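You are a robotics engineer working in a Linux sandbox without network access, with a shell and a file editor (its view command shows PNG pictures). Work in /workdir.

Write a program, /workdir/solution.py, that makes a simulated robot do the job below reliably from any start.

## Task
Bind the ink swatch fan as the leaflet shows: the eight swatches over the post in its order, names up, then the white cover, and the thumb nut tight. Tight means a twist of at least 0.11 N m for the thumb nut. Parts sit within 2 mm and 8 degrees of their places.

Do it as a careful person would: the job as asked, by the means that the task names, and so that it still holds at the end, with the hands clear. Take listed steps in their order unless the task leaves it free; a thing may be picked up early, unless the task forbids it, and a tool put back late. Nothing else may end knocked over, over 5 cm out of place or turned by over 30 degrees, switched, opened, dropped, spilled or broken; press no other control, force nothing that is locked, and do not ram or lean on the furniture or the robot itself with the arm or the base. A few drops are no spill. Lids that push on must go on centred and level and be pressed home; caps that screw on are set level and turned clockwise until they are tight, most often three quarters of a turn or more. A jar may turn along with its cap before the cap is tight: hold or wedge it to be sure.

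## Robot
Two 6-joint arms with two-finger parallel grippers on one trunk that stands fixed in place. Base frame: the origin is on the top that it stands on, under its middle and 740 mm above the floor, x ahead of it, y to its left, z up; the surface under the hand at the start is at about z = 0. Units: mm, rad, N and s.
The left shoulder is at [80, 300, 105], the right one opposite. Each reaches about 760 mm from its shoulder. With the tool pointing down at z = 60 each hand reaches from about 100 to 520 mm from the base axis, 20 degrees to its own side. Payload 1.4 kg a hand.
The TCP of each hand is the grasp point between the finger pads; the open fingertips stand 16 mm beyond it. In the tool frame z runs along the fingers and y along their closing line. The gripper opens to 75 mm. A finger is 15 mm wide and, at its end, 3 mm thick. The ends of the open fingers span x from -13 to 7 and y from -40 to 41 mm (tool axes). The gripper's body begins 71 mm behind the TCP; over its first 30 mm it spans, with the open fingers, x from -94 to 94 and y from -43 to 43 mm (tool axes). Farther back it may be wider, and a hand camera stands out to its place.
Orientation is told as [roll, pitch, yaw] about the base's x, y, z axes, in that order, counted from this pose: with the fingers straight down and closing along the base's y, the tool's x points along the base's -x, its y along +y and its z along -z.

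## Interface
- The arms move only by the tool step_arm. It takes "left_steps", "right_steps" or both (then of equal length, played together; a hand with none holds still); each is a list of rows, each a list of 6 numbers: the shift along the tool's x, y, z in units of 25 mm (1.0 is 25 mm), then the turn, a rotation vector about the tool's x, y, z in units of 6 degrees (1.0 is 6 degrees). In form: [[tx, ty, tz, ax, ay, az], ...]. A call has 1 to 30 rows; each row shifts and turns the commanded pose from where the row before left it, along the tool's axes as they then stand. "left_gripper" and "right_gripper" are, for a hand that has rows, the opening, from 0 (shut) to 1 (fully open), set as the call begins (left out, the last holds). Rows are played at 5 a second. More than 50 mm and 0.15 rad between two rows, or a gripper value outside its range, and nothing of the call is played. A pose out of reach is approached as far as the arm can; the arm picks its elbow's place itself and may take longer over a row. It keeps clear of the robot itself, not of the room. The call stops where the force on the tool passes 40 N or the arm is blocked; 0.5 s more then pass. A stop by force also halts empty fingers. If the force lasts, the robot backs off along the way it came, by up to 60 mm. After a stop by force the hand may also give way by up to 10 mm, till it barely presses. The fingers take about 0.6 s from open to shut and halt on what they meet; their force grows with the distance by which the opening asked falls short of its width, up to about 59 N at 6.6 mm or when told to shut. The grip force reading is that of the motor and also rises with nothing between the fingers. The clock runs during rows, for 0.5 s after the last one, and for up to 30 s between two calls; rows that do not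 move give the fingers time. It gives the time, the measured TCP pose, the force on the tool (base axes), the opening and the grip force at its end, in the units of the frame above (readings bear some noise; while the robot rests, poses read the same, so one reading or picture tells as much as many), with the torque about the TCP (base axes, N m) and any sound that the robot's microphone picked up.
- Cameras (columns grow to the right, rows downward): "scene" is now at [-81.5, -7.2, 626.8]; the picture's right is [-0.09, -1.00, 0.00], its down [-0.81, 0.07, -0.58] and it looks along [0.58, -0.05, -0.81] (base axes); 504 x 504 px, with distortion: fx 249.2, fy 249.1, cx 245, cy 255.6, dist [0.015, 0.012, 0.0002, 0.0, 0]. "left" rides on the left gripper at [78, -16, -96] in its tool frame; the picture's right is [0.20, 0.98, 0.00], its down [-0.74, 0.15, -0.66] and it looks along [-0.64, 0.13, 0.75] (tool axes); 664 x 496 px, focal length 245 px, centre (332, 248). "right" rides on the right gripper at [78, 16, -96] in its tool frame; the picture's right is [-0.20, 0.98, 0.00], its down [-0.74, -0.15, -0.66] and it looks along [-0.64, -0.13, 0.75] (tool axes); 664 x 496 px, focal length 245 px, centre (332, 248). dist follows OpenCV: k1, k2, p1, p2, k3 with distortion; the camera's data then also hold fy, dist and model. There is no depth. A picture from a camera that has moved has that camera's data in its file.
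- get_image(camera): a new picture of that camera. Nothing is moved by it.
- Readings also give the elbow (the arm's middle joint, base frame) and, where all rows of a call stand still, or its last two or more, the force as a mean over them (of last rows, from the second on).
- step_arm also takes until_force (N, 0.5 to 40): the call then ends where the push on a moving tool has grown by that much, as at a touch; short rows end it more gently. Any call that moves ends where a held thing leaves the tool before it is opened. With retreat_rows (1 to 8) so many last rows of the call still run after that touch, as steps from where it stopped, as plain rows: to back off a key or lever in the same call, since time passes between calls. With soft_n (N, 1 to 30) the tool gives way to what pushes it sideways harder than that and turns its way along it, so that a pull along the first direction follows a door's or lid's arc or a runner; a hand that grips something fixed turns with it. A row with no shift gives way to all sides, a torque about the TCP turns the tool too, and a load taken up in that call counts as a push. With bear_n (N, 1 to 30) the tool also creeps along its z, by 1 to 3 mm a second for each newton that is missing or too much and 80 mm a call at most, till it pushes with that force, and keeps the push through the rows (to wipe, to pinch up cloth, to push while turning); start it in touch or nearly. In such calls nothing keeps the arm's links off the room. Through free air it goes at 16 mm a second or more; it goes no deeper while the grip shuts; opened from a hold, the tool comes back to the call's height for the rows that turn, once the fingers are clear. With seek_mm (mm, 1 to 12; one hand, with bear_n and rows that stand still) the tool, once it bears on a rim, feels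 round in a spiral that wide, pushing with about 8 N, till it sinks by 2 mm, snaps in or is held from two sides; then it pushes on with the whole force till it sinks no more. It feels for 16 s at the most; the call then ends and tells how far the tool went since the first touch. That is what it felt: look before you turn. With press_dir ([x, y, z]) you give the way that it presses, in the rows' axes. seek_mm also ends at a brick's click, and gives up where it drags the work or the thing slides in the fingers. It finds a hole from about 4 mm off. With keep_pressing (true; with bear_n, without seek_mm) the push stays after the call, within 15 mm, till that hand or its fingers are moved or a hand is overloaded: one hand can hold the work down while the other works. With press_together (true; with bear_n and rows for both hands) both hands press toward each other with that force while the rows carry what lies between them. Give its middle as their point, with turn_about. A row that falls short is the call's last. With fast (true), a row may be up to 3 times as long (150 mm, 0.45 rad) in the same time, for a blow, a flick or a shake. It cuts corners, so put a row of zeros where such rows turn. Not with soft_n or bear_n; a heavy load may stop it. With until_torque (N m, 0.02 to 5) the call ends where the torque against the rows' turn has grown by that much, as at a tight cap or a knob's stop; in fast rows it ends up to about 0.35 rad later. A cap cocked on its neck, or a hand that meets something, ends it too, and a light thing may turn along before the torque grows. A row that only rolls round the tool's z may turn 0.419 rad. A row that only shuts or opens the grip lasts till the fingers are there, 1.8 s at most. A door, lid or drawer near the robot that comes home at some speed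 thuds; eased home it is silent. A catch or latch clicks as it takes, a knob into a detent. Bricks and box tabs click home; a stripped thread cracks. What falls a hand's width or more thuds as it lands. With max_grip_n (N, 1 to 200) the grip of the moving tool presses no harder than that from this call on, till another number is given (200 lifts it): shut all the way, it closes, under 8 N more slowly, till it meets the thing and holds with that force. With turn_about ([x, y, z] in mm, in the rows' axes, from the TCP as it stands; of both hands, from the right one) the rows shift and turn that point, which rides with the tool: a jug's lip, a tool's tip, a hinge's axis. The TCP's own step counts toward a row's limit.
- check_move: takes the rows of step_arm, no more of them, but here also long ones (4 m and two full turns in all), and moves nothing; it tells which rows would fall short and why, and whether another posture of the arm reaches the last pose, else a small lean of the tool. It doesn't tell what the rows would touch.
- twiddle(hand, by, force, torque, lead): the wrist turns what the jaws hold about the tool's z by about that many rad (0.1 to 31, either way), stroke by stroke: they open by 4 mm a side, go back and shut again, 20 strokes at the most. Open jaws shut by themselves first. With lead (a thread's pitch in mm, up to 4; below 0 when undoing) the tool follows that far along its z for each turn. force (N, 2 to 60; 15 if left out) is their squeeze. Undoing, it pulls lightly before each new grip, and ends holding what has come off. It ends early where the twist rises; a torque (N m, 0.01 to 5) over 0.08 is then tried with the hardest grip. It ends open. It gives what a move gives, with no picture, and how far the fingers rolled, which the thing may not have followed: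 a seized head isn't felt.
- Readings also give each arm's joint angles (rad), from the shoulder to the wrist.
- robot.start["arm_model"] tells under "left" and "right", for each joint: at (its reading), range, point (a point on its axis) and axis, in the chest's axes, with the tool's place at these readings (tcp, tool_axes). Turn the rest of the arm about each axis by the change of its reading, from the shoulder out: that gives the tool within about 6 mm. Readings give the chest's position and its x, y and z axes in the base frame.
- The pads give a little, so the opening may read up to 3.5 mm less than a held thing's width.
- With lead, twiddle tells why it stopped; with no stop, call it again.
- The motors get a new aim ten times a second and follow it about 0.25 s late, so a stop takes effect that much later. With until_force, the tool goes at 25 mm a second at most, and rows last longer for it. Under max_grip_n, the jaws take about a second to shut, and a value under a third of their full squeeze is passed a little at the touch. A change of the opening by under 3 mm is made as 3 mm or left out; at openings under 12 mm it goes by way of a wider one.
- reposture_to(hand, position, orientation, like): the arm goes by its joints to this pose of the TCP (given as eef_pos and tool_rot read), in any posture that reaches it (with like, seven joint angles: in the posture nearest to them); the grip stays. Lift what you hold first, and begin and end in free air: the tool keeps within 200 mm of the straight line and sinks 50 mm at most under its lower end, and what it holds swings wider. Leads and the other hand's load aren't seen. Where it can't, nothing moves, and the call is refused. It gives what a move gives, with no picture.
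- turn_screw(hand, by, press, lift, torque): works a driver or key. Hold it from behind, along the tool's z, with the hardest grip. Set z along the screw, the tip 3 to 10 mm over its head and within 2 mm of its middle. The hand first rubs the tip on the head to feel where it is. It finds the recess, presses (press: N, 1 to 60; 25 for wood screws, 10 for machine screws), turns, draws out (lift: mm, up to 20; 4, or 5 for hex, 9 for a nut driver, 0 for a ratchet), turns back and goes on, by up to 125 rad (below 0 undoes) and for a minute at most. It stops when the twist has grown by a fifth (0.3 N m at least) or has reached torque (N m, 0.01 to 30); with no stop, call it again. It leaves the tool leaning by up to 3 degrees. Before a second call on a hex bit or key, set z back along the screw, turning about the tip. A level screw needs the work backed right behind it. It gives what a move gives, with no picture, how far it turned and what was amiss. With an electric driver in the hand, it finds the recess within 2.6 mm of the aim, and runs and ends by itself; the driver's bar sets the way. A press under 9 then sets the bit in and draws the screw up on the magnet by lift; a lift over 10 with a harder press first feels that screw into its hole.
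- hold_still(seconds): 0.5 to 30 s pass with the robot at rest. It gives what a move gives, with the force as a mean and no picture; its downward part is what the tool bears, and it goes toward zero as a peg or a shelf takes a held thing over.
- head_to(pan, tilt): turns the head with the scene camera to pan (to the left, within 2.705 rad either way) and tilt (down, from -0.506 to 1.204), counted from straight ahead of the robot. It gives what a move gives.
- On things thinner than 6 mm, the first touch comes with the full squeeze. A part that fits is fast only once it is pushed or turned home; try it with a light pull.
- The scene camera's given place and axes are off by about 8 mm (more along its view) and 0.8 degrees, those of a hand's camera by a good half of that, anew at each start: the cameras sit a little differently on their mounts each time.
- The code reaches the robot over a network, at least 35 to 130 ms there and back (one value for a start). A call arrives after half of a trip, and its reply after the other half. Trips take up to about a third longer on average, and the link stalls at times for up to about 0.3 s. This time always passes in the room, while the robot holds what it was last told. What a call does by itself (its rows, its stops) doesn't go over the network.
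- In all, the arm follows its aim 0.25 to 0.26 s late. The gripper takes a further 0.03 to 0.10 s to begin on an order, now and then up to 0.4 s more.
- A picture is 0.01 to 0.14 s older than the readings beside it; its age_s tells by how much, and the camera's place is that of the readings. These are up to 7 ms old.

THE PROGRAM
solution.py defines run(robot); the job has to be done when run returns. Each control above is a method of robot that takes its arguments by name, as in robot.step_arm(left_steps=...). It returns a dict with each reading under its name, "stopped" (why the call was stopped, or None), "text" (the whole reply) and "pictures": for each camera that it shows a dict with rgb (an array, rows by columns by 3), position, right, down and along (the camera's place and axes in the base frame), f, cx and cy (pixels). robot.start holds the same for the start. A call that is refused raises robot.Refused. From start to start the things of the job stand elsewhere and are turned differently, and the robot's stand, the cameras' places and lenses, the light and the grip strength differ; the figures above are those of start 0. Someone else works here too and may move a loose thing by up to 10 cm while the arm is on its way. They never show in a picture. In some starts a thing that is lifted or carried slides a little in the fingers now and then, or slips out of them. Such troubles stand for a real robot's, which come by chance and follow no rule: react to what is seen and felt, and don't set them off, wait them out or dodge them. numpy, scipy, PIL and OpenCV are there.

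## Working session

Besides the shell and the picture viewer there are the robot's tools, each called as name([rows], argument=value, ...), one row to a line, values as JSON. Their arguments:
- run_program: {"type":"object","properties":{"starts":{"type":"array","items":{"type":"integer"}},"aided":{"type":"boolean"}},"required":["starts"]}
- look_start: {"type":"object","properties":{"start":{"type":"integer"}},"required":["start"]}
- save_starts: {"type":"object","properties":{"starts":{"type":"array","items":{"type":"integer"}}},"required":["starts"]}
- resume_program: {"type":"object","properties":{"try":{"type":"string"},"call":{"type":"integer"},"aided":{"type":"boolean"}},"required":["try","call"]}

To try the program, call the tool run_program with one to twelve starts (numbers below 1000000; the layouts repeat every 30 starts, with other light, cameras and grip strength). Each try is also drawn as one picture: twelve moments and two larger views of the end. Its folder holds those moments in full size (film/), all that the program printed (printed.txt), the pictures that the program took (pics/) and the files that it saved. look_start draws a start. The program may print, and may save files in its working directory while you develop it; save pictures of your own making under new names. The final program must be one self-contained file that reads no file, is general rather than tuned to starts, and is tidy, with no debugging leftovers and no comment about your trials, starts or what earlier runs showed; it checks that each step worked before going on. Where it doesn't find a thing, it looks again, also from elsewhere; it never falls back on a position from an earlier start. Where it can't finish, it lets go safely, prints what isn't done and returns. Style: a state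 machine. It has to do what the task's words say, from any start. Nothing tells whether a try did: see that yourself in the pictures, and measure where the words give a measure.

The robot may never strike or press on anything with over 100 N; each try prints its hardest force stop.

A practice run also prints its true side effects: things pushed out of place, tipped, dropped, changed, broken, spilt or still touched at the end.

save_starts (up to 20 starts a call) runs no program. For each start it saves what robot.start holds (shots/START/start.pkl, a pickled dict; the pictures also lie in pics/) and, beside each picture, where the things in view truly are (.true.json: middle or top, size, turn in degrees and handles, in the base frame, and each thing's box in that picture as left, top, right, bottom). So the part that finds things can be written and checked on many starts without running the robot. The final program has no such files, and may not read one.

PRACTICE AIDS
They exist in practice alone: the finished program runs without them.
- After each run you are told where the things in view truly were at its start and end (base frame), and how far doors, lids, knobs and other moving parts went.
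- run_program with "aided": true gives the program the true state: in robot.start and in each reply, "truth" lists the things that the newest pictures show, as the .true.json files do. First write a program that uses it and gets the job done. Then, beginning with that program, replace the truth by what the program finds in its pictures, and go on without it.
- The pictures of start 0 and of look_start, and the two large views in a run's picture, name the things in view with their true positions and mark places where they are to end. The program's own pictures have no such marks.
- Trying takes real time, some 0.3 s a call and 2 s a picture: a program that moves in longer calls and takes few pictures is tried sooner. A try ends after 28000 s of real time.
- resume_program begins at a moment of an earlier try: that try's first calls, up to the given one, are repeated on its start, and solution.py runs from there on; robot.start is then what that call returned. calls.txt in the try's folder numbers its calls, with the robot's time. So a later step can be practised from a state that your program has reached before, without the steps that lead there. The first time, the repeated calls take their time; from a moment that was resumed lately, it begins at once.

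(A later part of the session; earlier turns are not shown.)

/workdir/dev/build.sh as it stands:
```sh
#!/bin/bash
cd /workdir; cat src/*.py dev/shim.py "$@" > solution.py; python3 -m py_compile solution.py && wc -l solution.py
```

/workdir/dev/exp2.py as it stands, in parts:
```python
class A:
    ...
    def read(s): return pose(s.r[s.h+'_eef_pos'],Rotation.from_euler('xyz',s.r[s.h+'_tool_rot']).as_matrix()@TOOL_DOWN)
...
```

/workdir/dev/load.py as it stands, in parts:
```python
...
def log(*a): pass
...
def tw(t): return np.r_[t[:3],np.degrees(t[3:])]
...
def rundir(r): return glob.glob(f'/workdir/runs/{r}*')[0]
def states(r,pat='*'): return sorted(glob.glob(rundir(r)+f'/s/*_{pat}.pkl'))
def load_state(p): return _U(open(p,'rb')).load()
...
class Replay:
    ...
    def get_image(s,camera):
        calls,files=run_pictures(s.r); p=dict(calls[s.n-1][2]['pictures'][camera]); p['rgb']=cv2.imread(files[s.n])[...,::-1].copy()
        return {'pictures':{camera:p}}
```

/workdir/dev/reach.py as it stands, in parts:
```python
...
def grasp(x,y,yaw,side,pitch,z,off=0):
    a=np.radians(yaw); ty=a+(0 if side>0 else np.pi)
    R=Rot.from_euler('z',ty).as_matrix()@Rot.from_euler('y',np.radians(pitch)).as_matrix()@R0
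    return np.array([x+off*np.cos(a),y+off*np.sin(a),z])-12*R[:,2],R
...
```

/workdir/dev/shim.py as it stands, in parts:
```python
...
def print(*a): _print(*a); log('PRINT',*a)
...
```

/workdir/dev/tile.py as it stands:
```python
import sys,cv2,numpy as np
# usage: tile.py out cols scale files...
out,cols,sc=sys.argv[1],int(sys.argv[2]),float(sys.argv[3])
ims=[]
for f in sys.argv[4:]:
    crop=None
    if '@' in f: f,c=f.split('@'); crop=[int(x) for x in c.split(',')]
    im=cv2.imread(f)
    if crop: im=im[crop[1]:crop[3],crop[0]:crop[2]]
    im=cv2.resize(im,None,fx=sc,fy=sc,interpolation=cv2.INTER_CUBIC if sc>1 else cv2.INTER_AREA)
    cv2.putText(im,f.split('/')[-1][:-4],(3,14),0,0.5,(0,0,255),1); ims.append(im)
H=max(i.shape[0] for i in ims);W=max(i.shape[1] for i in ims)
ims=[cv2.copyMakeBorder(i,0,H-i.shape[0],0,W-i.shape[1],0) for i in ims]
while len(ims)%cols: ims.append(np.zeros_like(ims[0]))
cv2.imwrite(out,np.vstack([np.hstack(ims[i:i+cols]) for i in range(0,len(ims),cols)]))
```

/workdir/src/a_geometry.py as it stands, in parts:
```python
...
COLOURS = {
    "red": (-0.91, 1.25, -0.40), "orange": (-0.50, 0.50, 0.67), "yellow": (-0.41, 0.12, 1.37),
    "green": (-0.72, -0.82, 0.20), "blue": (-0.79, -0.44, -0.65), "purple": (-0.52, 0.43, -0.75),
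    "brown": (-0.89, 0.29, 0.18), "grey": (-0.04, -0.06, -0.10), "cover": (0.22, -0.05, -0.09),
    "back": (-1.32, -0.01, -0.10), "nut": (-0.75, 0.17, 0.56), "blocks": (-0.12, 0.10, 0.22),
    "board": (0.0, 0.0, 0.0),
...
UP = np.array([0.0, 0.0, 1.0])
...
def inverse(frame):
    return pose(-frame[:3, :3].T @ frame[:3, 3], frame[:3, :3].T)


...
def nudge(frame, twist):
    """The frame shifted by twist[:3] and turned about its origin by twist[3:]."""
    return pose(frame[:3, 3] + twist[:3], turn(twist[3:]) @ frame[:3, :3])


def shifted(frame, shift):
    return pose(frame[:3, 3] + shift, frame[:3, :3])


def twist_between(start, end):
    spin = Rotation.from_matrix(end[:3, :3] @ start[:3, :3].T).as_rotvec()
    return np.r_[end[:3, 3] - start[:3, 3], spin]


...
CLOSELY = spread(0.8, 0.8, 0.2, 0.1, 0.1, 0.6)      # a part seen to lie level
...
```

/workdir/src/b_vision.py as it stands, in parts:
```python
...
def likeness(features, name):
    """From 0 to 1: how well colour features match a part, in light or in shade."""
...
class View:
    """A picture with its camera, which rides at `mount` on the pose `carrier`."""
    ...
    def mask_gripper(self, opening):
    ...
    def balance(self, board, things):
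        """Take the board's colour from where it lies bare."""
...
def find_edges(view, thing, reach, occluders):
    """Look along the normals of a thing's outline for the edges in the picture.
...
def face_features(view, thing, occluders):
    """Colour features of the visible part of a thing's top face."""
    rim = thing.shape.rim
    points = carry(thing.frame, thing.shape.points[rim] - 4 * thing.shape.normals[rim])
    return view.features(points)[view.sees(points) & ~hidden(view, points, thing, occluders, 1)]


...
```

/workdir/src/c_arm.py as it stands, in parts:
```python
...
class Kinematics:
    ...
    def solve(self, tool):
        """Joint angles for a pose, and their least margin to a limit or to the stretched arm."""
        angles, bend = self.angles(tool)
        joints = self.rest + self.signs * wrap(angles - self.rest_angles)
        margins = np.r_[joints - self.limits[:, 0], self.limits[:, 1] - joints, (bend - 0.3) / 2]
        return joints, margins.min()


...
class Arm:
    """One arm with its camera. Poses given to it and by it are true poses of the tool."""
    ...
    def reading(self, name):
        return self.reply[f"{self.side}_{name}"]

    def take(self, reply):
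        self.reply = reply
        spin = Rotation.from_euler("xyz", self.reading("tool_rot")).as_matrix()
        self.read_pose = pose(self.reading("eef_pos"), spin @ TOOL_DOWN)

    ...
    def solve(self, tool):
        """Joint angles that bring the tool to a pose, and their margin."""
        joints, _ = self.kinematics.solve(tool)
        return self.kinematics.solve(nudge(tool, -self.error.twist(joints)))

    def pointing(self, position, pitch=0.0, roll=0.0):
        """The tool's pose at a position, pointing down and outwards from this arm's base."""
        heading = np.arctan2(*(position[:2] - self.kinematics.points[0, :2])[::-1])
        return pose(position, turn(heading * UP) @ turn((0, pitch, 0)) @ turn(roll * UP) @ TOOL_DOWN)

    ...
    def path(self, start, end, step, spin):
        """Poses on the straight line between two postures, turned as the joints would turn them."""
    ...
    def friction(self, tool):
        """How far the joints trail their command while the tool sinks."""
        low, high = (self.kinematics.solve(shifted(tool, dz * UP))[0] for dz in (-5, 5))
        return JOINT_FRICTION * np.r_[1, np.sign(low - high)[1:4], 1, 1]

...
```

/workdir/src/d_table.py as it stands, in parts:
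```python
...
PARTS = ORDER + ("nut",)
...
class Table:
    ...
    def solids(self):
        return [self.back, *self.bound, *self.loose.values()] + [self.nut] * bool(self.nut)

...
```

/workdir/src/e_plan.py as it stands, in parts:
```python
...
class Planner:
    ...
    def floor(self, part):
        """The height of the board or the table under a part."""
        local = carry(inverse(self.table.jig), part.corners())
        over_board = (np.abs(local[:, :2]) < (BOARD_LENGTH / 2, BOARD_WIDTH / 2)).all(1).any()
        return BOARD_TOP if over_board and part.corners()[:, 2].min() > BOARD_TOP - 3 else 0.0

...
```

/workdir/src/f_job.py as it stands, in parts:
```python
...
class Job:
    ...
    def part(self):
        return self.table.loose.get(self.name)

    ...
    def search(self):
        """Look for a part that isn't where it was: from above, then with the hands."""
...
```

View /workdir/view/t.png

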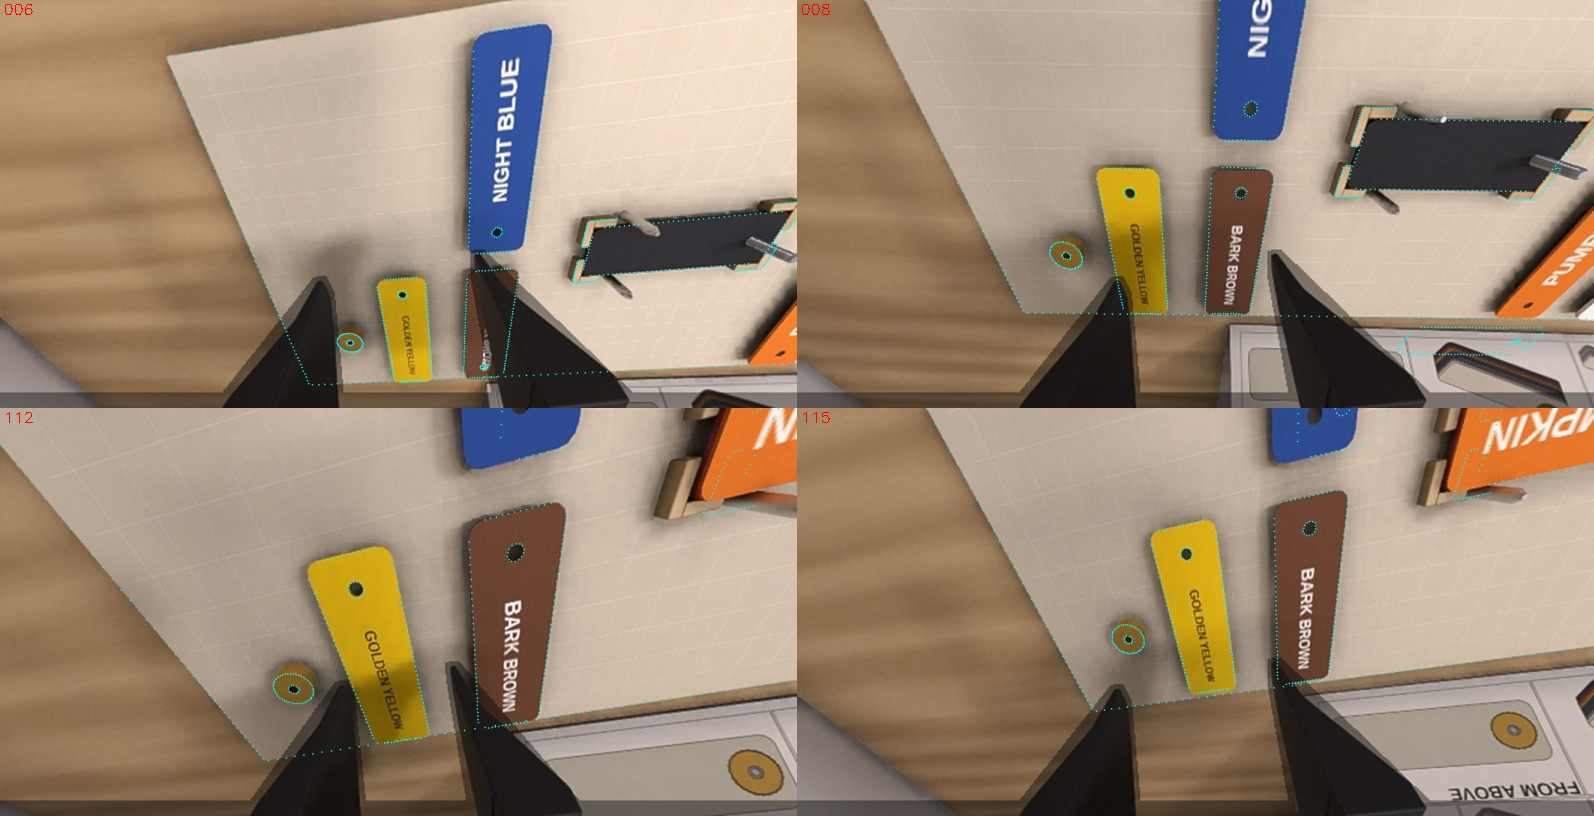

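```bash
cd /workdir; cat > /tmp/t.py <<'E'
exec(open('/workdir/dev/load.py').read())
for r in ('015_start15','015_start0'):
  for p in states(r,'recover')[:3]:
    j=load_state(p); arm=j.arm; fl=j.planner.floor(j.part)
    tool=j.grasp.tool(j.part,fl)
    print(p[-20:],'miss',tw(twist_between(arm.tool,shifted(tool,5*UP))).round(1),'margin',arm.solve(tool),'\n  lag',arm.lag.round(3),'cmd-j',(arm.kinematics.solve(arm.command)[0]-arm.joints).round(3),'fr',arm.friction(tool),arm.reading('ft_force'),j.part.position,j.part.doubt is CLOSELY)
E
python3 /tmp/t.py; grep -v STATE runs/015_start15/log.txt | tr -s ' ' | cut -c1-170 | sed -n '80,98p';  grep -v STATE runs/015_start1/log.txt | tr -s ' ' | cut -c1-170 | sed -n '/plan yellow/,$p' | head -40
```

```text
15/s/111_recover.pkl miss [ -6.    1.7 -27.2   1.4   3.2   0.8] margin (array([-0.14, -0.24,  2.41,  0.95,  1.55, -0.16]), np.float64(0.5827969499063363)) 
  lag [ 0.    0.02  0.01 -0.    0.01  0.01] cmd-j [ 0.02  0.09  0.1  -0.1   0.05  0.05] fr [ 0.01  0.01  0.01 -0.01  0.01  0.01] [0.5, 0.2, 0.8] [264.07 324.31  21.2 ] True
15/s/124_recover.pkl miss [ -5.9   1.1 -27.5   1.4   3.1   0.7] margin (array([-0.14, -0.24,  2.41,  0.95,  1.56, -0.16]), np.float64(0.5826033633364562)) 
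  lag [ 0.    0.02  0.01 -0.    0.01  0.01] cmd-j [ 0.02  0.09  0.11 -0.1   0.05  0.05] fr [ 0.01  0.01  0.01 -0.01  0.01  0.01] [0.0, 0.6, 1.6] [263.92 324.33  21.2 ] True
15/s/137_recover.pkl miss [ -6.4   1.  -28.    1.3   3.4   0.4] margin (array([-0.14, -0.24,  2.41,  0.95,  1.56, -0.16]), np.float64(0.5826715011553492)) 
  lag [ 0.    0.02  0.01 -0.    0.01  0.01] cmd-j [ 0.02  0.1   0.11 -0.1   0.05  0.05] fr [ 0.01  0.01  0.01 -0.01  0.01  0.01] [0.3, 0.1, 1.8] [264.07 324.29  21.2 ] True
t0/s/043_recover.pkl miss [-1.5  0.9  2.7  0.2  0.3 -0. ] margin (array([0.84, 0.67, 1.25, 0.91, 1.76, 0.82]), np.float64(0.3546650160401664)) 
  lag [ 0.    0.   -0.01  0.01 -0.   -0.  ] cmd-j [0.01 0.01 0.   0.   0.01 0.01] fr [ 0.01  0.01  0.01 -0.01  0.01  0.01] [-1.1, -1.6, 0.6] [386.46  38.75  21.2 ] True
t0/s/056_recover.pkl miss [-1.   0.7  2.5  0.3  0.2  0.1] margin (array([0.84, 0.68, 1.25, 0.92, 1.75, 0.82]), np.float64(0.35376721867217653)) 
  lag [ 0.    0.   -0.01  0.01 -0.   -0.  ] cmd-j [ 0.01  0.01  0.   -0.    0.    0.  ] fr [ 0.01  0.01  0.01 -0.01  0.01  0.01] [0.3, -0.9, 1.9] [386.46  38.73  21.2 ] True
t0/s/069_recover.pkl miss [-2.5  1.1  1.4  0.1  0.2  0.1] margin (array([0.84, 0.68, 1.25, 0.92, 1.75, 0.82]), np.float64(0.35396566687488606)) 
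  lag [ 0.   -0.   -0.01  0.01 -0.   -0.  ] cmd-j [ 0.01  0.01  0.01 -0.    0.01  0.01] fr [ 0.01  0.01  0.01 -0.01  0.01  0.01] [1.1, -1.1, 1.3] [386.47  38.67  21.2 ] True
[100 186s] bound [ 0.3 -1. 6. 0. 0. 0.2]
[100 186s] plan green left 0 40.0 None
[102 191s] see l [-0.4 -2.7 1.7 -0.7 -0.8 0.1] n1 [404 413] boa78/81 blo53/53 yel54/58 gre110/110 pur49/49 gre60/62 
[104 192s] see l [ 0.1 -0.6 0.1 0. -0. -0.2] n1 [412 417] boa82/83 blo54/54 yel53/57 gre110/110 pur50/50 gre63/63 
[106 194s] see l [ 0.4 0.3 -0.1 0. -0. 0.1] n1 [411 419] boa82/85 blo54/54 yel51/56 gre110/110 pur50/50 gre64/64 
[108 196s] see l [ 0. 0.2 -0. 0. -0. 0. ] n1 [412 421] boa82/85 blo54/54 yel52/58 gre110/110 pur51/51 gre63/63 
[110 199s] see l [-0.3 0.1 0.1 -0. -0. 0.1] n1 [419 425] boa85/87 blo54/54 yel54/58 gre110/110 pur52/52 gre64/64 
[111 201s] PRINT pick: the hand doesn't get to the green part
[113 203s] plan green left 0 40.0 None
[115 206s] see l [-0.1 -0.1 -0.2 -0.1 -0. 0. ] n1 [458 466] boa100/100 blo52/53 yel63/67 gre107/110 pur70/70 gre66/66 
[117 208s] see l [ 0.3 -0.1 0.2 -0. -0. -0. ] n1 [415 423] boa84/87 blo54/54 yel53/57 gre110/110 pur51/51 gre63/64 
[119 211s] see l [ 0.1 -0. 0. -0. -0. -0. ] n1 [415 423] boa86/88 blo54/54 yel53/56 gre110/110 pur50/51 gre62/64 
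[121 213s] see l [ 0. 0.1 0.1 0. -0. 0. ] n1 [409 418] boa81/85 blo54/54 yel54/57 gre108/110 pur49/49 gre63/63 
[123 215s] see l [ 0. -0.1 0.1 0. -0. 0. ] n1 [409 419] boa82/84 blo54/54 yel50/57 gre109/110 pur50/50 gre64/64 
[124 217s] PRINT pick: the hand doesn't get to the green part
[126 220s] plan green left 0 40.0 None
[128 222s] see l [-0.4 -0.5 -0. -0. -0. -0.1] n1 [463 468] boa102/102 blo53/53 yel62/66 gre109/110 pur70/70 gre67/67 
[130 225s] see l [ 0.1 0. 0. -0. -0.1 0.1] n1 [418 426] boa84/88 blo54/54 yel54/57 gre109/110 pur52/52 gre65/65 
[132 227s] see l [ 0.2 -0. 0. -0. -0. 0. ] n1 [415 423] boa84/87 blo54/54 yel53/57 gre110/110 pur51/51 gre63/64 
[85 159s] plan yellow right 0 0 (array([186.89, -33.38, 12. ]), 135)
[88 169s] see r [-0.5 0.8 1.1 0.5 -0.3 0.1] n1 [338 348] boa58/58 blo27/28 yel108/110 bro88/90 nut57/62 
[90 171s] see r [ 0.1 0.2 -0.1 -0. 0. -0.1] n1 [295 312] boa51/51 yel106/110 bro86/89 nut52/62 
[92 175s] grip 1 37.2 21.2 [-1.6 -0.5 -2.1 -0.6 0.3 0. ]
[94 176s] see r [ 0.1 0.7 -0.2 0.1 0. 0.1] n1 [234 248] boa54/54 blo25/27 bro105/105 nut50/62 ((97, 110), 0.32) 
[94 176s] in hand [-1.38 -0.05 9.18]
[96 182s] see r [ 2.7 -2.9 -1.5 -0.7 -0.3 -0.1] n1 [178 195] boa44/44 blo58/69 ora61/67 blu15/15 ((101, 110), 0.28) 
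[100 187s] see r [-1. 0.5 -0.2 -0. -0.1 0.2] n1 [402 438] boa67/67 blo63/79 ora63/79 blu60/61 bro40/42 yel109/110 
[100 187s] laid True [ 1.9 -2.3 0. 0. 0. 0. ]
[100 187s] plan yellow left 0 40.0 None
[103 200s] see l [0.1 0.8 0.2 0.1 0. 0.1] n1 [214 230] boa44/53 blo10/16 blu17/18 cov33/33 yel110/110 
[105 202s] see l [ 0.4 0.2 -0.3 -0.1 -0.1 0. ] n1 [148 151] boa41/41 blu12/12 yel95/98 
[109 215s] see r [ 2. -0.1 -0.7 0. -0.1 0. ] n1 [554 593] boa44/44 blo93/102 ora71/94 blu64/65 bro107/110 gre51/54 cov14/14 yel110/110 
[109 215s] plan yellow left 0 40.0 None
[112 227s] see l [-0.3 0.4 0.1 0.1 0.1 -0. ] n1 [230 243] boa48/52 blo23/31 blu16/17 cov33/33 yel110/110 
[114 229s] see l [ 0.3 -0. -0.1 -0.1 -0.1 0.1] n1 [150 153] boa42/42 blu12/12 yel96/99 
[118 241s] see r [ 0.1 -0. -0.2 0. 0. -0. ] n1 [555 595] boa43/43 blo88/102 ora76/93 blu63/65 bro107/110 gre53/57 cov15/15 yel110/110 
[118 241s] plan yellow left 0 40.0 None
[121 253s] see l [-0.4 0.2 0. 0.1 0. -0. ] n1 [226 241] boa50/55 blo17/26 blu16/17 cov33/33 yel110/110 
[123 255s] see l [ 0.5 -0.1 -0.2 0. -0. 0. ] n1 [156 160] boa44/44 blu11/12 yel101/104 
[127 268s] see r [ 0. -0. 0.1 0. 0. 0. ] n1 [553 595] boa43/43 blo90/102 ora77/94 blu62/66 bro106/110 gre51/56 cov14/14 yel110/110 
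[127 268s] plan yellow left 0 40.0 None
[130 279s] see l [-0.4 0.1 0.3 0. 0.1 -0.1] n1 [231 239] boa49/53 blo24/27 blu15/16 cov33/33 yel110/110 
[132 281s] see l [ 0.3 0.2 -0.2 -0.1 -0.1 0. ] n1 [147 153] boa41/42 blu11/12 yel95/99 
[136 294s] see r [-0.3 0.1 0.1 -0. 0. 0.1] n1 [549 596] boa43/43 blo89/102 ora71/94 blu62/65 bro107/110 gre52/57 cov15/15 yel110/110 
[136 294s] plan yellow left 0 40.0 None
[139 305s] see l [-0.3 -0.3 -0.1 0.1 0. 0. ] n1 [221 236] boa48/52 blo15/25 blu16/17 cov32/32 yel110/110 
[141 308s] see l [ 0.2 0. -0. -0. -0. 0. ] n1 [167 172] boa43/43 blo11/12 blu11/12 yel102/105 
[145 320s] see r [ 0.3 0.1 -0.2 -0. -0. -0. ] n1 [552 588] boa43/43 blo88/102 ora83/94 blu66/67 bro106/110 gre47/52 cov10/10 yel109/110 
[145 320s] plan yellow left 0 40.0 None
[148 332s] see l [0.1 0.1 0. 0. 0.1 0. ] n1 [223 235] boa46/53 blo18/22 blu16/17 cov33/33 yel110/110 
[150 334s] see l [ 0.2 0.1 0.1 -0. -0.1 0. ] n1 [156 159] boa44/44 blu11/12 yel101/103 
[154 347s] see r [ 0.1 -0.1 0.1 0. 0. 0. ] n1 [565 593] boa44/44 blo95/102 ora80/94 blu65/66 bro107/110 gre51/54 cov13/13 yel110/110 
[154 347s] plan yellow left 0 40.0 None
[157 358s] see l [-0.6 0.2 0. -0. 0.1 -0.1] n1 [235 245] boa53/54 blo23/30 blu17/18 cov33/33 yel109/110 
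[159 360s] see l [ 0.5 0. 0.2 -0.1 -0.1 0. ] n1 [136 139] boa42/42 yel94/97 
[163 373s] see r [-0.3 -0.2 -0.1 -0. 0. 0. ] n1 [556 595] boa42/42 blo92/102 ora77/93 blu62/65 bro107/110 gre50/57 cov16/16 yel110/110 
[163 373s] plan yellow left 0 40.0 None
[166 384s] see l [-0.3 -0.4 -0.1 0.1 0. -0.1] n1 [226 232] boa48/52 blo20/21 blu16/17 cov32/32 yel110/110 
[168 387s] see l [ 0.1 0. -0.1 -0. -0. 0. ] n1 [155 158] boa43/43 blu11/12 yel101/103 
```

```bash
cd /workdir; cat > /tmp/t.py <<'E'
exec(open('/workdir/dev/load.py').read())
s,calls,fix=pickle.load(open('runs/015_start15/log.pkl','rb'))
for n in (101,103,105): print(n,calls[n-1][2]['text'][:900]); print()
E
python3 /tmp/t.py; python3 dev/tile.py view/t.png 2 0.6 runs/015_start1/o/{103,105,109,100}.jpg
```

```text
101 time_s: 190.9
left_eef_pos: [217.2, 322.5, 65.4]
left_tool_rot: [-0.028, -0.07, -0.042]
left_ft_force: [-2.2, 1.0, -0.6]
left_torque: [-0.03, 0.0, -0.07]
left_width: 52.2
left_grasp_force: 0.0
left_joint angles: [-0.136, -0.312, 0.0, 2.314, 1.075, 1.531, -0.178]
left_elbow: [0.1, 292.0, 355.9]
left hand out of reach, approached as far as the arm can: row 20 (row 20: the arm would meet the robot's body; short by 6.0 mm and 0.017 rad)
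right_eef_pos: [218.1, -434.4, 141.9]
right_tool_rot: [0.03, 0.002, -0.05]
right_ft_force: [-0.5, 1.2, 0.4]
right_torque: [-0.04, 0.01, -0.06]
right_width: 52.2
right_grasp_force: 0.0
right_joint angles: [-0.611, -0.091, 0.0, 1.847, 1.403, 1.546, -0.56]
right_elbow: [56.9, -298.0, 368.0]
left joints allow a turn about the tool's z of: [1.92, -2.443]
chest position: [-0.1, -0.2, 104.8]
chest axes: [[1.0, 0.0, 0.0], [0.0, 1.0, 0.0], [0.0, 0.0, 1.0]]
head pan, t

103 time_s: 192.0
left_eef_pos: [218.1, 323.3, 65.1]
left_tool_rot: [-0.028, -0.074, -0.038]
left_ft_force: [0.2, -0.5, 2.3]
left_torque: [0.01, 0.06, 0.04]
left_width: 52.2
left_grasp_force: 0.1
left_joint angles: [-0.14, -0.312, 0.0, 2.316, 1.07, 1.531, -0.178]
left_elbow: [0.0, 291.1, 356.2]
left hand out of reach, approached as far as the arm can: row 1 (row 1: the arm would meet the robot's body; short by 12.0 mm and 0.017 rad)
right_eef_pos: [218.1, -434.4, 141.9]
right_tool_rot: [0.03, 0.002, -0.05]
right_ft_force: [-0.4, 1.8, 0.1]
right_torque: [0.01, -0.02, -0.05]
right_width: 52.2
right_grasp_force: 0.2
right_joint angles: [-0.611, -0.091, 0.0, 1.845, 1.403, 1.546, -0.56]
right_elbow: [56.9, -298.0, 368.0]
left joints allow a turn about the tool's z of: [1.92, -2.443]
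chest position: [-0.1, -0.2, 104.8]
chest axes: [[1.0, 0.0, 0.0], [0.0, 1.0, 0.0], [0.0, 0.0, 1.0]]
head pan, tilt:

105 time_s: 194.2
left_eef_pos: [217.8, 323.9, 64.4]
left_tool_rot: [-0.033, -0.075, -0.033]
left_ft_force: [-0.3, 0.6, 0.3]
left_torque: [0.01, 0.03, 0.0]
left_width: 52.2
left_grasp_force: 0.0
left_joint angles: [-0.148, -0.311, 0.0, 2.318, 1.066, 1.525, -0.182]
left_elbow: [0.0, 291.1, 356.2]
right_eef_pos: [218.2, -434.4, 141.9]
right_tool_rot: [0.03, 0.002, -0.05]
right_ft_force: [-0.2, 1.4, -0.1]
right_torque: [-0.04, -0.02, -0.04]
right_width: 52.2
right_grasp_force: 0.1
right_joint angles: [-0.611, -0.091, 0.0, 1.845, 1.403, 1.546, -0.56]
right_elbow: [56.9, -298.0, 368.0]
left joints allow a turn about the tool's z of: [1.92, -2.443]
chest position: [-0.1, -0.2, 104.8]
chest axes: [[1.0, 0.0, 0.0], [0.0, 1.0, 0.0], [0.0, 0.0, 1.0]]
head pan, tilt: [0.0, 0.951]
```

View /workdir/view/t.png

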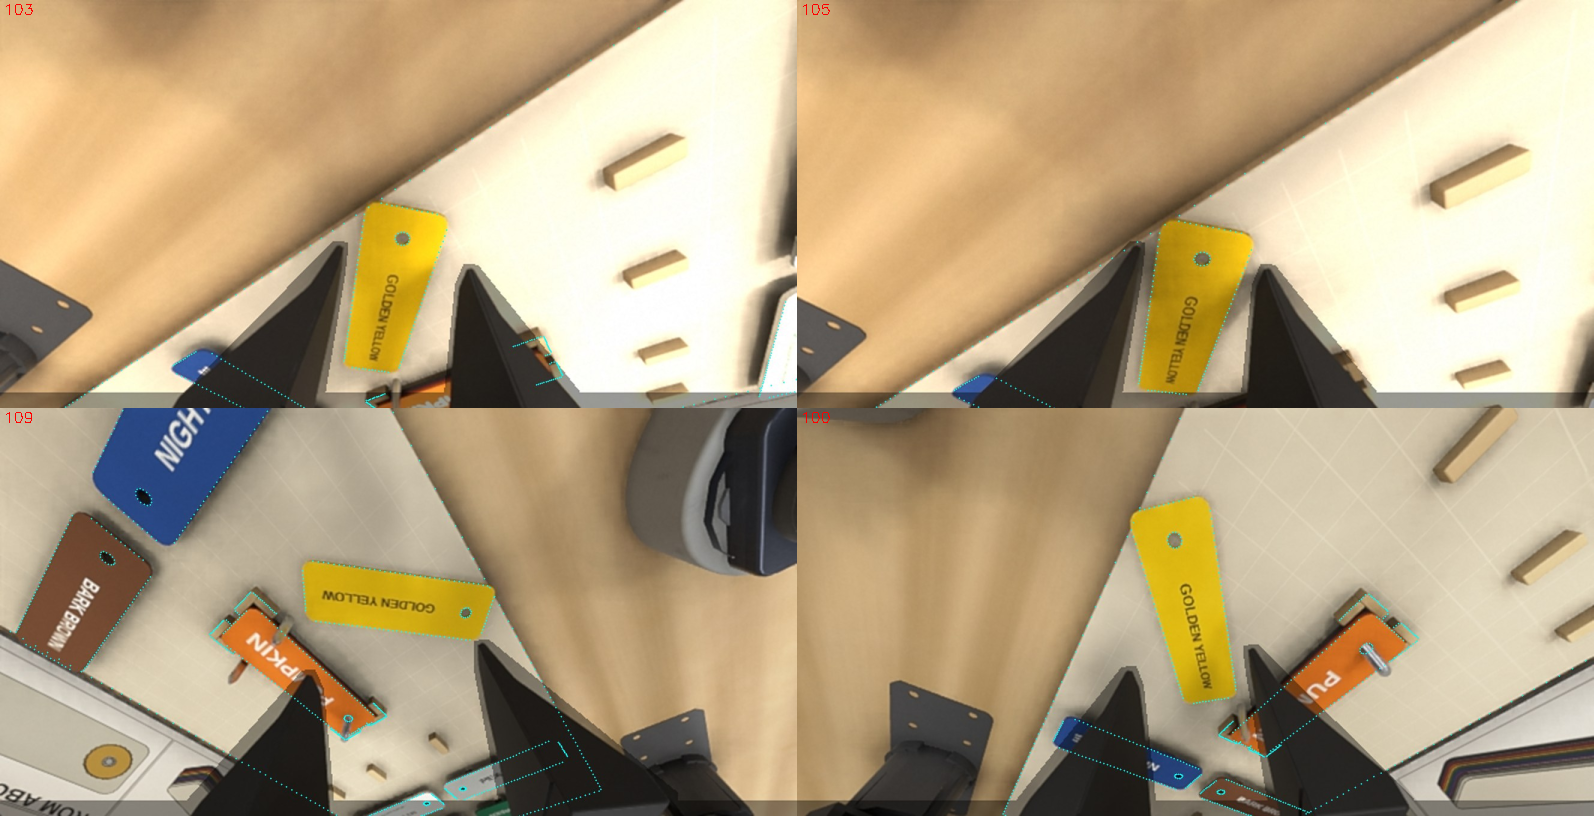

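```bash
cd /workdir; cat > dev/t_col.py <<'E'
exec(open('/workdir/dev/load.py').read())
def views(r):
    s,calls,fix=pickle.load(open(rundir(r)+'/log.pkl','rb'))
    st=[(int(os.path.basename(p).split('_')[0]),p) for p in states(r)]; st.sort()
    for side,joints,twist,rem,total,n in fix:
        after=[p for k,p in st if k>=n]
        if not after: continue
        j=load_state(after[0]); arm=j.arms[side!='left']
        k=n-2
        while calls[k][0]=='get_image': k-=1
        arm.take(calls[k][2])
        v=View(Replay(r,n).get_image(side)['pictures'][side],nudge(arm.read_pose,twist),arm.mount); v.mask_gripper(arm.opening)
        v.balance(j.table.board,j.table.solids())
        yield n,side,v,j
if __name__=='__main__':
  out=[]
  for r in sys.argv[1:]:
    for n,side,v,j in views(r):
        for t in list(j.table.loose.values())+[j.table.top]:
            if not (t.known or t.name=='back') or np.linalg.norm(t.position-v.eye)>280: continue
            f=face_features(v,t,j.table.solids())
            if len(f)>=25:
                e=find_edges(v,t,1.5,j.table.solids())
                if e[3].mean()>0.8: out.append((r,n,side,t.name,f,v.board_colour))
  pickle.dump(out,open('dev/col.pkl','wb'))
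E
python3 dev/t_col.py 015_start0 015_start1 015_start6 015_start15
cat > /tmp/t.py <<'E'
exec(open('/workdir/dev/load.py').read())
D=pickle.load(open('dev/col.pkl','rb'))
for name in PARTS+('back',):
    for r in sorted({d[0] for d in D}):
      for side in('left','right'):
        m=np.array([np.r_[np.median(d[4],0),likeness(d[4],name).mean()] for d in D if d[3]==name and d[0]==r and d[2]==side])
        if len(m): print(name,r[4:],side[0],len(m),np.percentile(m,5,axis=0),np.median(m,0),np.percentile(m,95,axis=0))
    print('   ',COLOURS[name])
E
python3 /tmp/t.py | tr -s ' '
```

```text
red start0 l 6 [-1.15 1.33 -0.52 0.67] [-0.95 1.35 -0.5 0.82] [-0.92 1.36 -0.49 0.86]
red start0 r 22 [-0.99 1.34 -0.51 0.74] [-0.95 1.35 -0.5 0.76] [-0.92 1.36 -0.49 0.81]
red start1 l 9 [-1.11 1.33 -0.51 0.69] [-0.96 1.37 -0.5 0.84] [-0.9 1.38 -0.48 0.87]
red start15 l 9 [-1.11 1.33 -0.51 0.69] [-0.96 1.37 -0.5 0.84] [-0.9 1.38 -0.48 0.87]
red start6 l 11 [-1.15 1.34 -0.52 0.66] [-0.95 1.37 -0.51 0.8 ] [-0.84 1.37 -0.49 0.85]
 (-0.91, 1.25, -0.4)
orange start0 l 7 [-0.78 0.53 0.81 0.54] [-0.54 0.54 0.83 0.72] [-0.5 0.57 0.83 0.74]
orange start0 r 16 [-0.81 0.55 0.79 0.45] [-0.77 0.55 0.81 0.46] [-0.71 0.56 0.82 0.59]
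orange start1 l 8 [-0.75 0.5 0.77 0.54] [-0.56 0.51 0.8 0.78] [-0.53 0.56 0.84 0.88]
orange start1 r 2 [-0.71 0.52 0.8 0.62] [-0.69 0.52 0.81 0.64] [-0.66 0.53 0.83 0.66]
orange start15 l 8 [-0.75 0.5 0.77 0.54] [-0.56 0.51 0.8 0.78] [-0.53 0.56 0.84 0.88]
orange start15 r 2 [-0.71 0.52 0.8 0.62] [-0.69 0.52 0.81 0.64] [-0.66 0.53 0.83 0.66]
orange start6 l 10 [-0.79 0.55 0.79 0.55] [-0.57 0.55 0.82 0.74] [-0.54 0.56 0.82 0.76]
orange start6 r 2 [-0.56 0.53 0.73 0.76] [-0.54 0.53 0.76 0.8 ] [-0.52 0.54 0.78 0.83]
 (-0.5, 0.5, 0.67)
yellow start0 r 3 [-0.86 0.12 1.66 0.34] [-0.77 0.12 1.66 0.44] [-0.66 0.13 1.66 0.5 ]
yellow start1 l 1 [-0.76 0.14 1.71 0.4 ] [-0.76 0.14 1.71 0.4 ] [-0.76 0.14 1.71 0.4 ]
yellow start1 r 3 [-0.79 0.13 1.7 0.38] [-0.66 0.13 1.7 0.45] [-0.64 0.14 1.72 0.51]
yellow start15 l 1 [-0.76 0.14 1.71 0.4 ] [-0.76 0.14 1.71 0.4 ] [-0.76 0.14 1.71 0.4 ]
yellow start15 r 3 [-0.79 0.13 1.7 0.38] [-0.66 0.13 1.7 0.45] [-0.64 0.14 1.72 0.51]
yellow start6 l 1 [-0.79 0.13 1.63 0.44] [-0.79 0.13 1.63 0.44] [-0.79 0.13 1.63 0.44]
yellow start6 r 3 [-0.84 0.13 1.6 0.35] [-0.68 0.13 1.63 0.56] [-0.59 0.14 1.65 0.64]
 (-0.41, 0.12, 1.37)
green start0 l 5 [-0.75 -0.95 0.2 0.83] [-0.66 -0.92 0.2 0.89] [-0.64 -0.89 0.21 0.9 ]
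green start1 l 35 [-0.91 -0.94 0.22 0.56] [-0.9 -0.93 0.22 0.57] [-0.63 -0.93 0.22 0.85]
green start15 l 35 [-0.91 -0.94 0.22 0.56] [-0.9 -0.93 0.22 0.57] [-0.63 -0.93 0.22 0.85]
green start6 l 12 [-1.01 -0.95 0.21 0.61] [-0.67 -0.93 0.21 0.84] [-0.58 -0.92 0.22 0.88]
green start6 r 4 [-0.8 -0.93 0.21 0.82] [-0.76 -0.91 0.21 0.82] [-0.68 -0.91 0.22 0.83]
 (-0.72, -0.82, 0.2)
blue start0 l 3 [-0.91 -0.41 -0.61 0.64] [-0.9 -0.4 -0.61 0.64] [-0.89 -0.29 -0.55 0.8 ]
blue start0 r 3 [-0.94 -0.5 -0.68 0.84] [-0.82 -0.5 -0.67 0.94] [-0.79 -0.5 -0.66 0.94]
blue start1 l 6 [-1.04 -0.52 -0.68 0.73] [-0.99 -0.51 -0.67 0.77] [-0.8 -0.49 -0.67 0.93]
blue start1 r 3 [-1.04 -0.51 -0.66 0.74] [-0.77 -0.49 -0.65 0.94] [-0.75 -0.47 -0.64 0.96]
blue start15 l 6 [-1.04 -0.52 -0.68 0.73] [-0.99 -0.51 -0.67 0.77] [-0.8 -0.49 -0.67 0.93]
blue start15 r 3 [-1.04 -0.51 -0.66 0.74] [-0.77 -0.49 -0.65 0.94] [-0.75 -0.47 -0.64 0.96]
blue start6 l 13 [-1.04 -0.53 -0.68 0.73] [-0.97 -0.52 -0.67 0.81] [-0.76 -0.5 -0.67 0.91]
blue start6 r 5 [-0.98 -0.51 -0.68 0.8 ] [-0.86 -0.5 -0.67 0.85] [-0.81 -0.5 -0.66 0.94]
 (-0.79, -0.44, -0.65)
purple start0 l 2 [-0.51 0.47 -0.85 0.87] [-0.48 0.48 -0.84 0.88] [-0.46 0.48 -0.84 0.88]
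purple start0 r 20 [-0.42 0.47 -0.83 0.85] [-0.4 0.48 -0.83 0.87] [-0.38 0.48 -0.82 0.88]
purple start1 l 5 [-0.49 0.49 -0.83 0.88] [-0.42 0.49 -0.82 0.88] [-0.42 0.5 -0.82 0.89]
purple start15 l 5 [-0.49 0.49 -0.83 0.88] [-0.42 0.49 -0.82 0.88] [-0.42 0.5 -0.82 0.89]
purple start6 l 8 [-0.77 0.48 -0.83 0.67] [-0.54 0.48 -0.83 0.83] [-0.39 0.48 -0.82 0.86]
purple start6 r 3 [-0.72 0.46 -0.82 0.65] [-0.58 0.47 -0.81 0.83] [-0.57 0.48 -0.8 0.86]
 (-0.52, 0.43, -0.75)
brown start0 r 14 [-1. 0.31 0.17 0.91] [-0.89 0.32 0.17 0.96] [-0.89 0.32 0.18 0.96]
brown start1 l 5 [-0.89 0.31 0.17 0.94] [-0.87 0.32 0.18 0.96] [-0.85 0.33 0.18 0.96]
brown start1 r 5 [-0.94 0.32 0.17 0.91] [-0.84 0.33 0.18 0.92] [-0.83 0.33 0.18 0.95]
brown start15 l 5 [-0.89 0.31 0.17 0.94] [-0.87 0.32 0.18 0.96] [-0.85 0.33 0.18 0.96]
brown start15 r 5 [-0.94 0.32 0.17 0.91] [-0.84 0.33 0.18 0.92] [-0.83 0.33 0.18 0.95]
brown start6 l 16 [-1.09 0.3 0.16 0.77] [-0.89 0.31 0.18 0.96] [-0.85 0.32 0.2 0.98]
brown start6 r 9 [-1.02 0.29 0.14 0.83] [-0.84 0.31 0.17 0.92] [-0.74 0.32 0.18 0.96]
 (-0.89, 0.29, 0.18)
grey start0 l 1 [ 0.25 -0.06 -0.09 0.71] [ 0.25 -0.06 -0.09 0.71] [ 0.25 -0.06 -0.09 0.71]
grey start0 r 20 [ 0.29 -0.08 -0.1 0.58] [ 0.3 -0.06 -0.09 0.62] [ 0.33 -0.05 -0.09 0.64]
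grey start1 l 40 [-0.32 -0.07 -0.1 0.79] [-0.31 -0.06 -0.1 0.79] [ 0.03 -0.05 -0.1 0.99]
grey start15 l 40 [-0.32 -0.07 -0.1 0.79] [-0.31 -0.06 -0.1 0.79] [ 0.03 -0.05 -0.1 0.99]
grey start6 l 13 [-0.34 -0.07 -0.11 0.66] [ 0.03 -0.07 -0.1 0.94] [ 0.1 -0.06 -0.1 0.98]
grey start6 r 1 [-0.18 -0.06 -0.09 0.91] [-0.18 -0.06 -0.09 0.91] [-0.18 -0.06 -0.09 0.91]
 (-0.04, -0.06, -0.1)
cover start1 l 5 [ 0.13 -0.06 -0.1 0.85] [ 0.24 -0.05 -0.1 0.98] [ 0.24 -0.04 -0.09 0.99]
cover start15 l 5 [ 0.13 -0.06 -0.1 0.85] [ 0.24 -0.05 -0.1 0.98] [ 0.24 -0.04 -0.09 0.99]
cover start6 l 26 [-0.19 -0.05 -0.09 0.52] [-0.06 -0.04 -0.08 0.65] [ 0.34 -0.04 -0.06 0.95]
 (0.22, -0.05, -0.09)
nut start0 r 14 [-0.86 0.19 0.65 0.82] [-0.82 0.19 0.65 0.84] [-0.81 0.2 0.66 0.85]
nut start6 l 24 [-0.76 0.16 0.62 0.75] [-0.7 0.19 0.64 0.87] [-0.41 0.19 0.65 0.92]
nut start6 r 9 [-0.67 0.12 0.58 0.54] [-0.51 0.18 0.64 0.8 ] [-0.2 0.2 0.65 0.88]
 (-0.75, 0.17, 0.56)
back start0 l 3 [-1.14 -0.05 -0.14 0.71] [-1.12 -0.04 -0.13 0.73] [-1.1 -0.04 -0.13 0.75]
back start0 r 1 [-1.23 -0.05 -0.15 0.88] [-1.23 -0.05 -0.15 0.88] [-1.23 -0.05 -0.15 0.88]
back start1 l 5 [-1.39 -0.06 -0.15 0.8 ] [-1.27 -0.05 -0.15 0.84] [-1.23 -0.04 -0.14 0.91]
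back start1 r 1 [-1.19 -0.05 -0.15 0.86] [-1.19 -0.05 -0.15 0.86] [-1.19 -0.05 -0.15 0.86]
back start15 l 5 [-1.39 -0.06 -0.15 0.8 ] [-1.27 -0.05 -0.15 0.84] [-1.23 -0.04 -0.14 0.91]
back start15 r 1 [-1.19 -0.05 -0.15 0.86] [-1.19 -0.05 -0.15 0.86] [-1.19 -0.05 -0.15 0.86]
back start6 l 3 [-1.29 -0.05 -0.14 0.81] [-1.27 -0.05 -0.14 0.82] [-1.23 -0.04 -0.14 0.84]
back start6 r 1 [-1.21 -0.05 -0.15 0.87] [-1.21 -0.05 -0.15 0.87] [-1.21 -0.05 -0.15 0.87]
 (-1.32, -0.01, -0.1)
```

```bash
cd /workdir; sed -i "s|^def rundir(r): return .*|def rundir(r): return sorted(glob.glob(f'/workdir/runs/{r}*'))[0]|" dev/load.py; python3 dev/t_col.py 015_start1; cat > /tmp/t.py <<'E'
exec(open('/workdir/dev/load.py').read())
D=pickle.load(open('dev/col.pkl','rb'))
for name in PARTS+('back',):
      for side in('left','right'):
        m=np.array([np.r_[np.median(d[4],0),likeness(d[4],name).mean()] for d in D if d[3]==name and d[2]==side])
        if len(m): print(name,side[0],len(m),m.min(0),np.median(m,0),m.max(0))
for d in D:
    if d[3]=='yellow' and d[1]<112: print(d[1],d[2],np.median(d[4],0),d[5])
E
python3 /tmp/t.py | tr -s ' '
```

```text
red l 5 [-1.18 1.23 -0.51 0.69] [-0.99 1.35 -0.5 0.84] [-0.87 1.36 -0.48 0.88]
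red r 5 [-0.97 1.31 -0.5 0.82] [-0.91 1.34 -0.5 0.83] [-0.91 1.35 -0.47 0.83]
orange l 12 [-0.79 0.28 0.83 0.42] [-0.56 0.33 0.83 0.54] [-0.54 0.56 0.84 0.66]
orange r 14 [-0.69 0.52 0.79 0.54] [-0.65 0.54 0.83 0.62] [-0.64 0.55 0.85 0.78]
yellow r 14 [-0.86 0.12 1.67 0.28] [-0.71 0.13 1.67 0.44] [-0.65 0.14 1.76 0.46]
green l 5 [-0.73 -0.95 0.21 0.83] [-0.64 -0.93 0.21 0.85] [-0.59 -0.93 0.22 0.85]
blue r 16 [-0.96 -0.51 -0.68 0.78] [-0.91 -0.51 -0.68 0.89] [-0.76 -0.49 -0.67 0.96]
purple l 2 [-0.47 0.48 -0.84 0.88] [-0.45 0.48 -0.84 0.88] [-0.43 0.49 -0.83 0.88]
purple r 3 [-0.49 0.48 -0.83 0.91] [-0.49 0.48 -0.83 0.91] [-0.48 0.48 -0.82 0.92]
brown r 17 [-1.03 0.29 0.17 0.87] [-0.87 0.33 0.18 0.93] [-0.81 0.34 0.19 0.98]
grey l 5 [-0.07 -0.07 -0.11 0.96] [-0.03 -0.07 -0.11 0.97] [ 0.01 -0.07 -0.11 0.98]
grey r 2 [-0.06 -0.07 -0.1 0.99] [-0.05 -0.07 -0.1 0.99] [-0.05 -0.06 -0.1 0.99]
cover l 2 [ 0.1 -0.09 -0.15 0.59] [ 0.12 -0.09 -0.15 0.63] [ 0.14 -0.09 -0.15 0.67]
cover r 3 [ 0.21 -0.06 -0.1 0.98] [ 0.22 -0.05 -0.1 0.98] [ 0.23 -0.05 -0.1 0.99]
nut r 5 [-0.71 0.16 0.65 0.77] [-0.64 0.19 0.67 0.78] [-0.6 0.19 0.68 0.82]
back l 3 [-1.24 -0.05 -0.14 0.78] [-1.21 -0.04 -0.14 0.82] [-1.18 -0.04 -0.14 0.83]
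back r 1 [-1.22 -0.03 -0.15 0.9 ] [-1.22 -0.03 -0.15 0.9 ] [-1.22 -0.03 -0.15 0.9 ]
6 right [-0.73 0.13 1.75] [243. 230.69 201.02]
8 right [-0.86 0.14 1.76] [245.08 233.23 203.11]
100 right [-0.65 0.12 1.73] [218.2 207.01 180. ]
109 right [-0.71 0.13 1.69] [218.39 206. 178.29]
```

```bash
cd /workdir; cat > dev/x_self.py <<'E'
import re
def experiment(robot):
    arm=Arm(robot,'left'); base=arm.kinematics.points[0]; first=True
    for heading in (0,-40,-70):
      for z in (27,40,62,85,110):
        for pitch in (0,-15,-29):
          o=[]
          for roll in (0,0.9,-0.9,1.7):
            h=np.radians(heading); rs=np.arange(260,115,-5.0)
            frames=[arm.pointing(np.array([base[0]+r*np.cos(h),base[1]+r*np.sin(h),z]),np.radians(pitch),roll) for r in rs]
            rows=[];c=arm.command
            for f in frames:
                st=inverse(c)@f; c=f
                rows.append(np.r_[st[:3,3]/25,Rotation.from_matrix(st[:3,:3]).as_rotvec(degrees=True)/6].tolist())
            r=robot.r.check_move(left_steps=rows); t=r['text']
            if first: log(t, {k:v for k,v in r.items() if k!='text'}); first=False
            m=re.search(r'row (\d+): ([^;)]*)',t)
            if m:
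                k=int(m.group(1))-1; j,mg=arm.kinematics.solve(frames[k]); o.append(f"{rs[k]:.0f} {m.group(2)[-12:]} j2 {j[1]:.2f} j3 {j[2]:.2f} m {mg:.2f}")
            else: o.append('ok')
          log(heading,z,pitch,' | '.join(o))
E
dev/build.sh dev/x_self.py
```

```text
1764 solution.py
```

run_program(starts=[15])

```text
start 15: the program ran to its end; ended at 21 s after 180 calls; force stops 0; side effects: none; picture: runs/016_start15/film.png
truly, at the start (base frame, mm): red swatch middle [252.0, 185.0, 20.0], turned 0.0 degrees; orange swatch middle [388.0, 185.0, 20.0], turned 180.0 degrees; yellow swatch middle [388.0, -135.0, 20.0], turned 0.0 degrees; green swatch middle [252.0, 325.0, 20.0], turned 0.0 degrees; blue swatch middle [252.0, -65.0, 20.0], turned 180.0 degrees; purple swatch middle [388.0, 325.0, 20.0], turned 180.0 degrees; brown swatch middle [388.0, -65.0, 20.0], turned 0.0 degrees; grey swatch middle [252.0, 255.0, 20.0], turned 180.0 degrees; fan front cover middle [388.0, 255.0, 21.0], turned 0.0 degrees; thumb nut middle [468.0, -182.0, 11.0], turned -52.0 degrees; fan back cover middle [320.0, 60.0, 32.0], turned -90.0 degrees; beige project board middle [320.0, 60.0, 23.0], turned -90.0 degrees; leaflet middle [580.0, 60.0, 133.0], turned -90.0 degrees
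truly, at the end (base frame, mm): red swatch middle [252.0, 185.0, 20.0], turned 0.0 degrees; orange swatch middle [388.0, 185.0, 20.0], turned 180.0 degrees; yellow swatch middle [388.0, -135.0, 20.0], turned 0.0 degrees; green swatch middle [252.0, 325.0, 20.0], turned 0.0 degrees; blue swatch middle [252.0, -65.0, 20.0], turned 180.0 degrees; purple swatch middle [388.0, 325.0, 20.0], turned 180.0 degrees; brown swatch middle [388.0, -65.0, 20.0], turned 0.0 degrees; grey swatch middle [252.0, 255.0, 20.0], turned 180.0 degrees; fan front cover middle [388.0, 255.0, 21.0], turned 0.0 degrees; thumb nut middle [468.0, -182.0, 11.0], turned -52.0 degrees; fan back cover middle [320.0, 60.0, 32.0], turned -90.0 degrees; beige project board middle [320.0, 60.0, 23.0], turned -90.0 degrees; leaflet middle [580.0, 60.0, 133.0], turned -90.0 degrees
real 80 cpu 2
```

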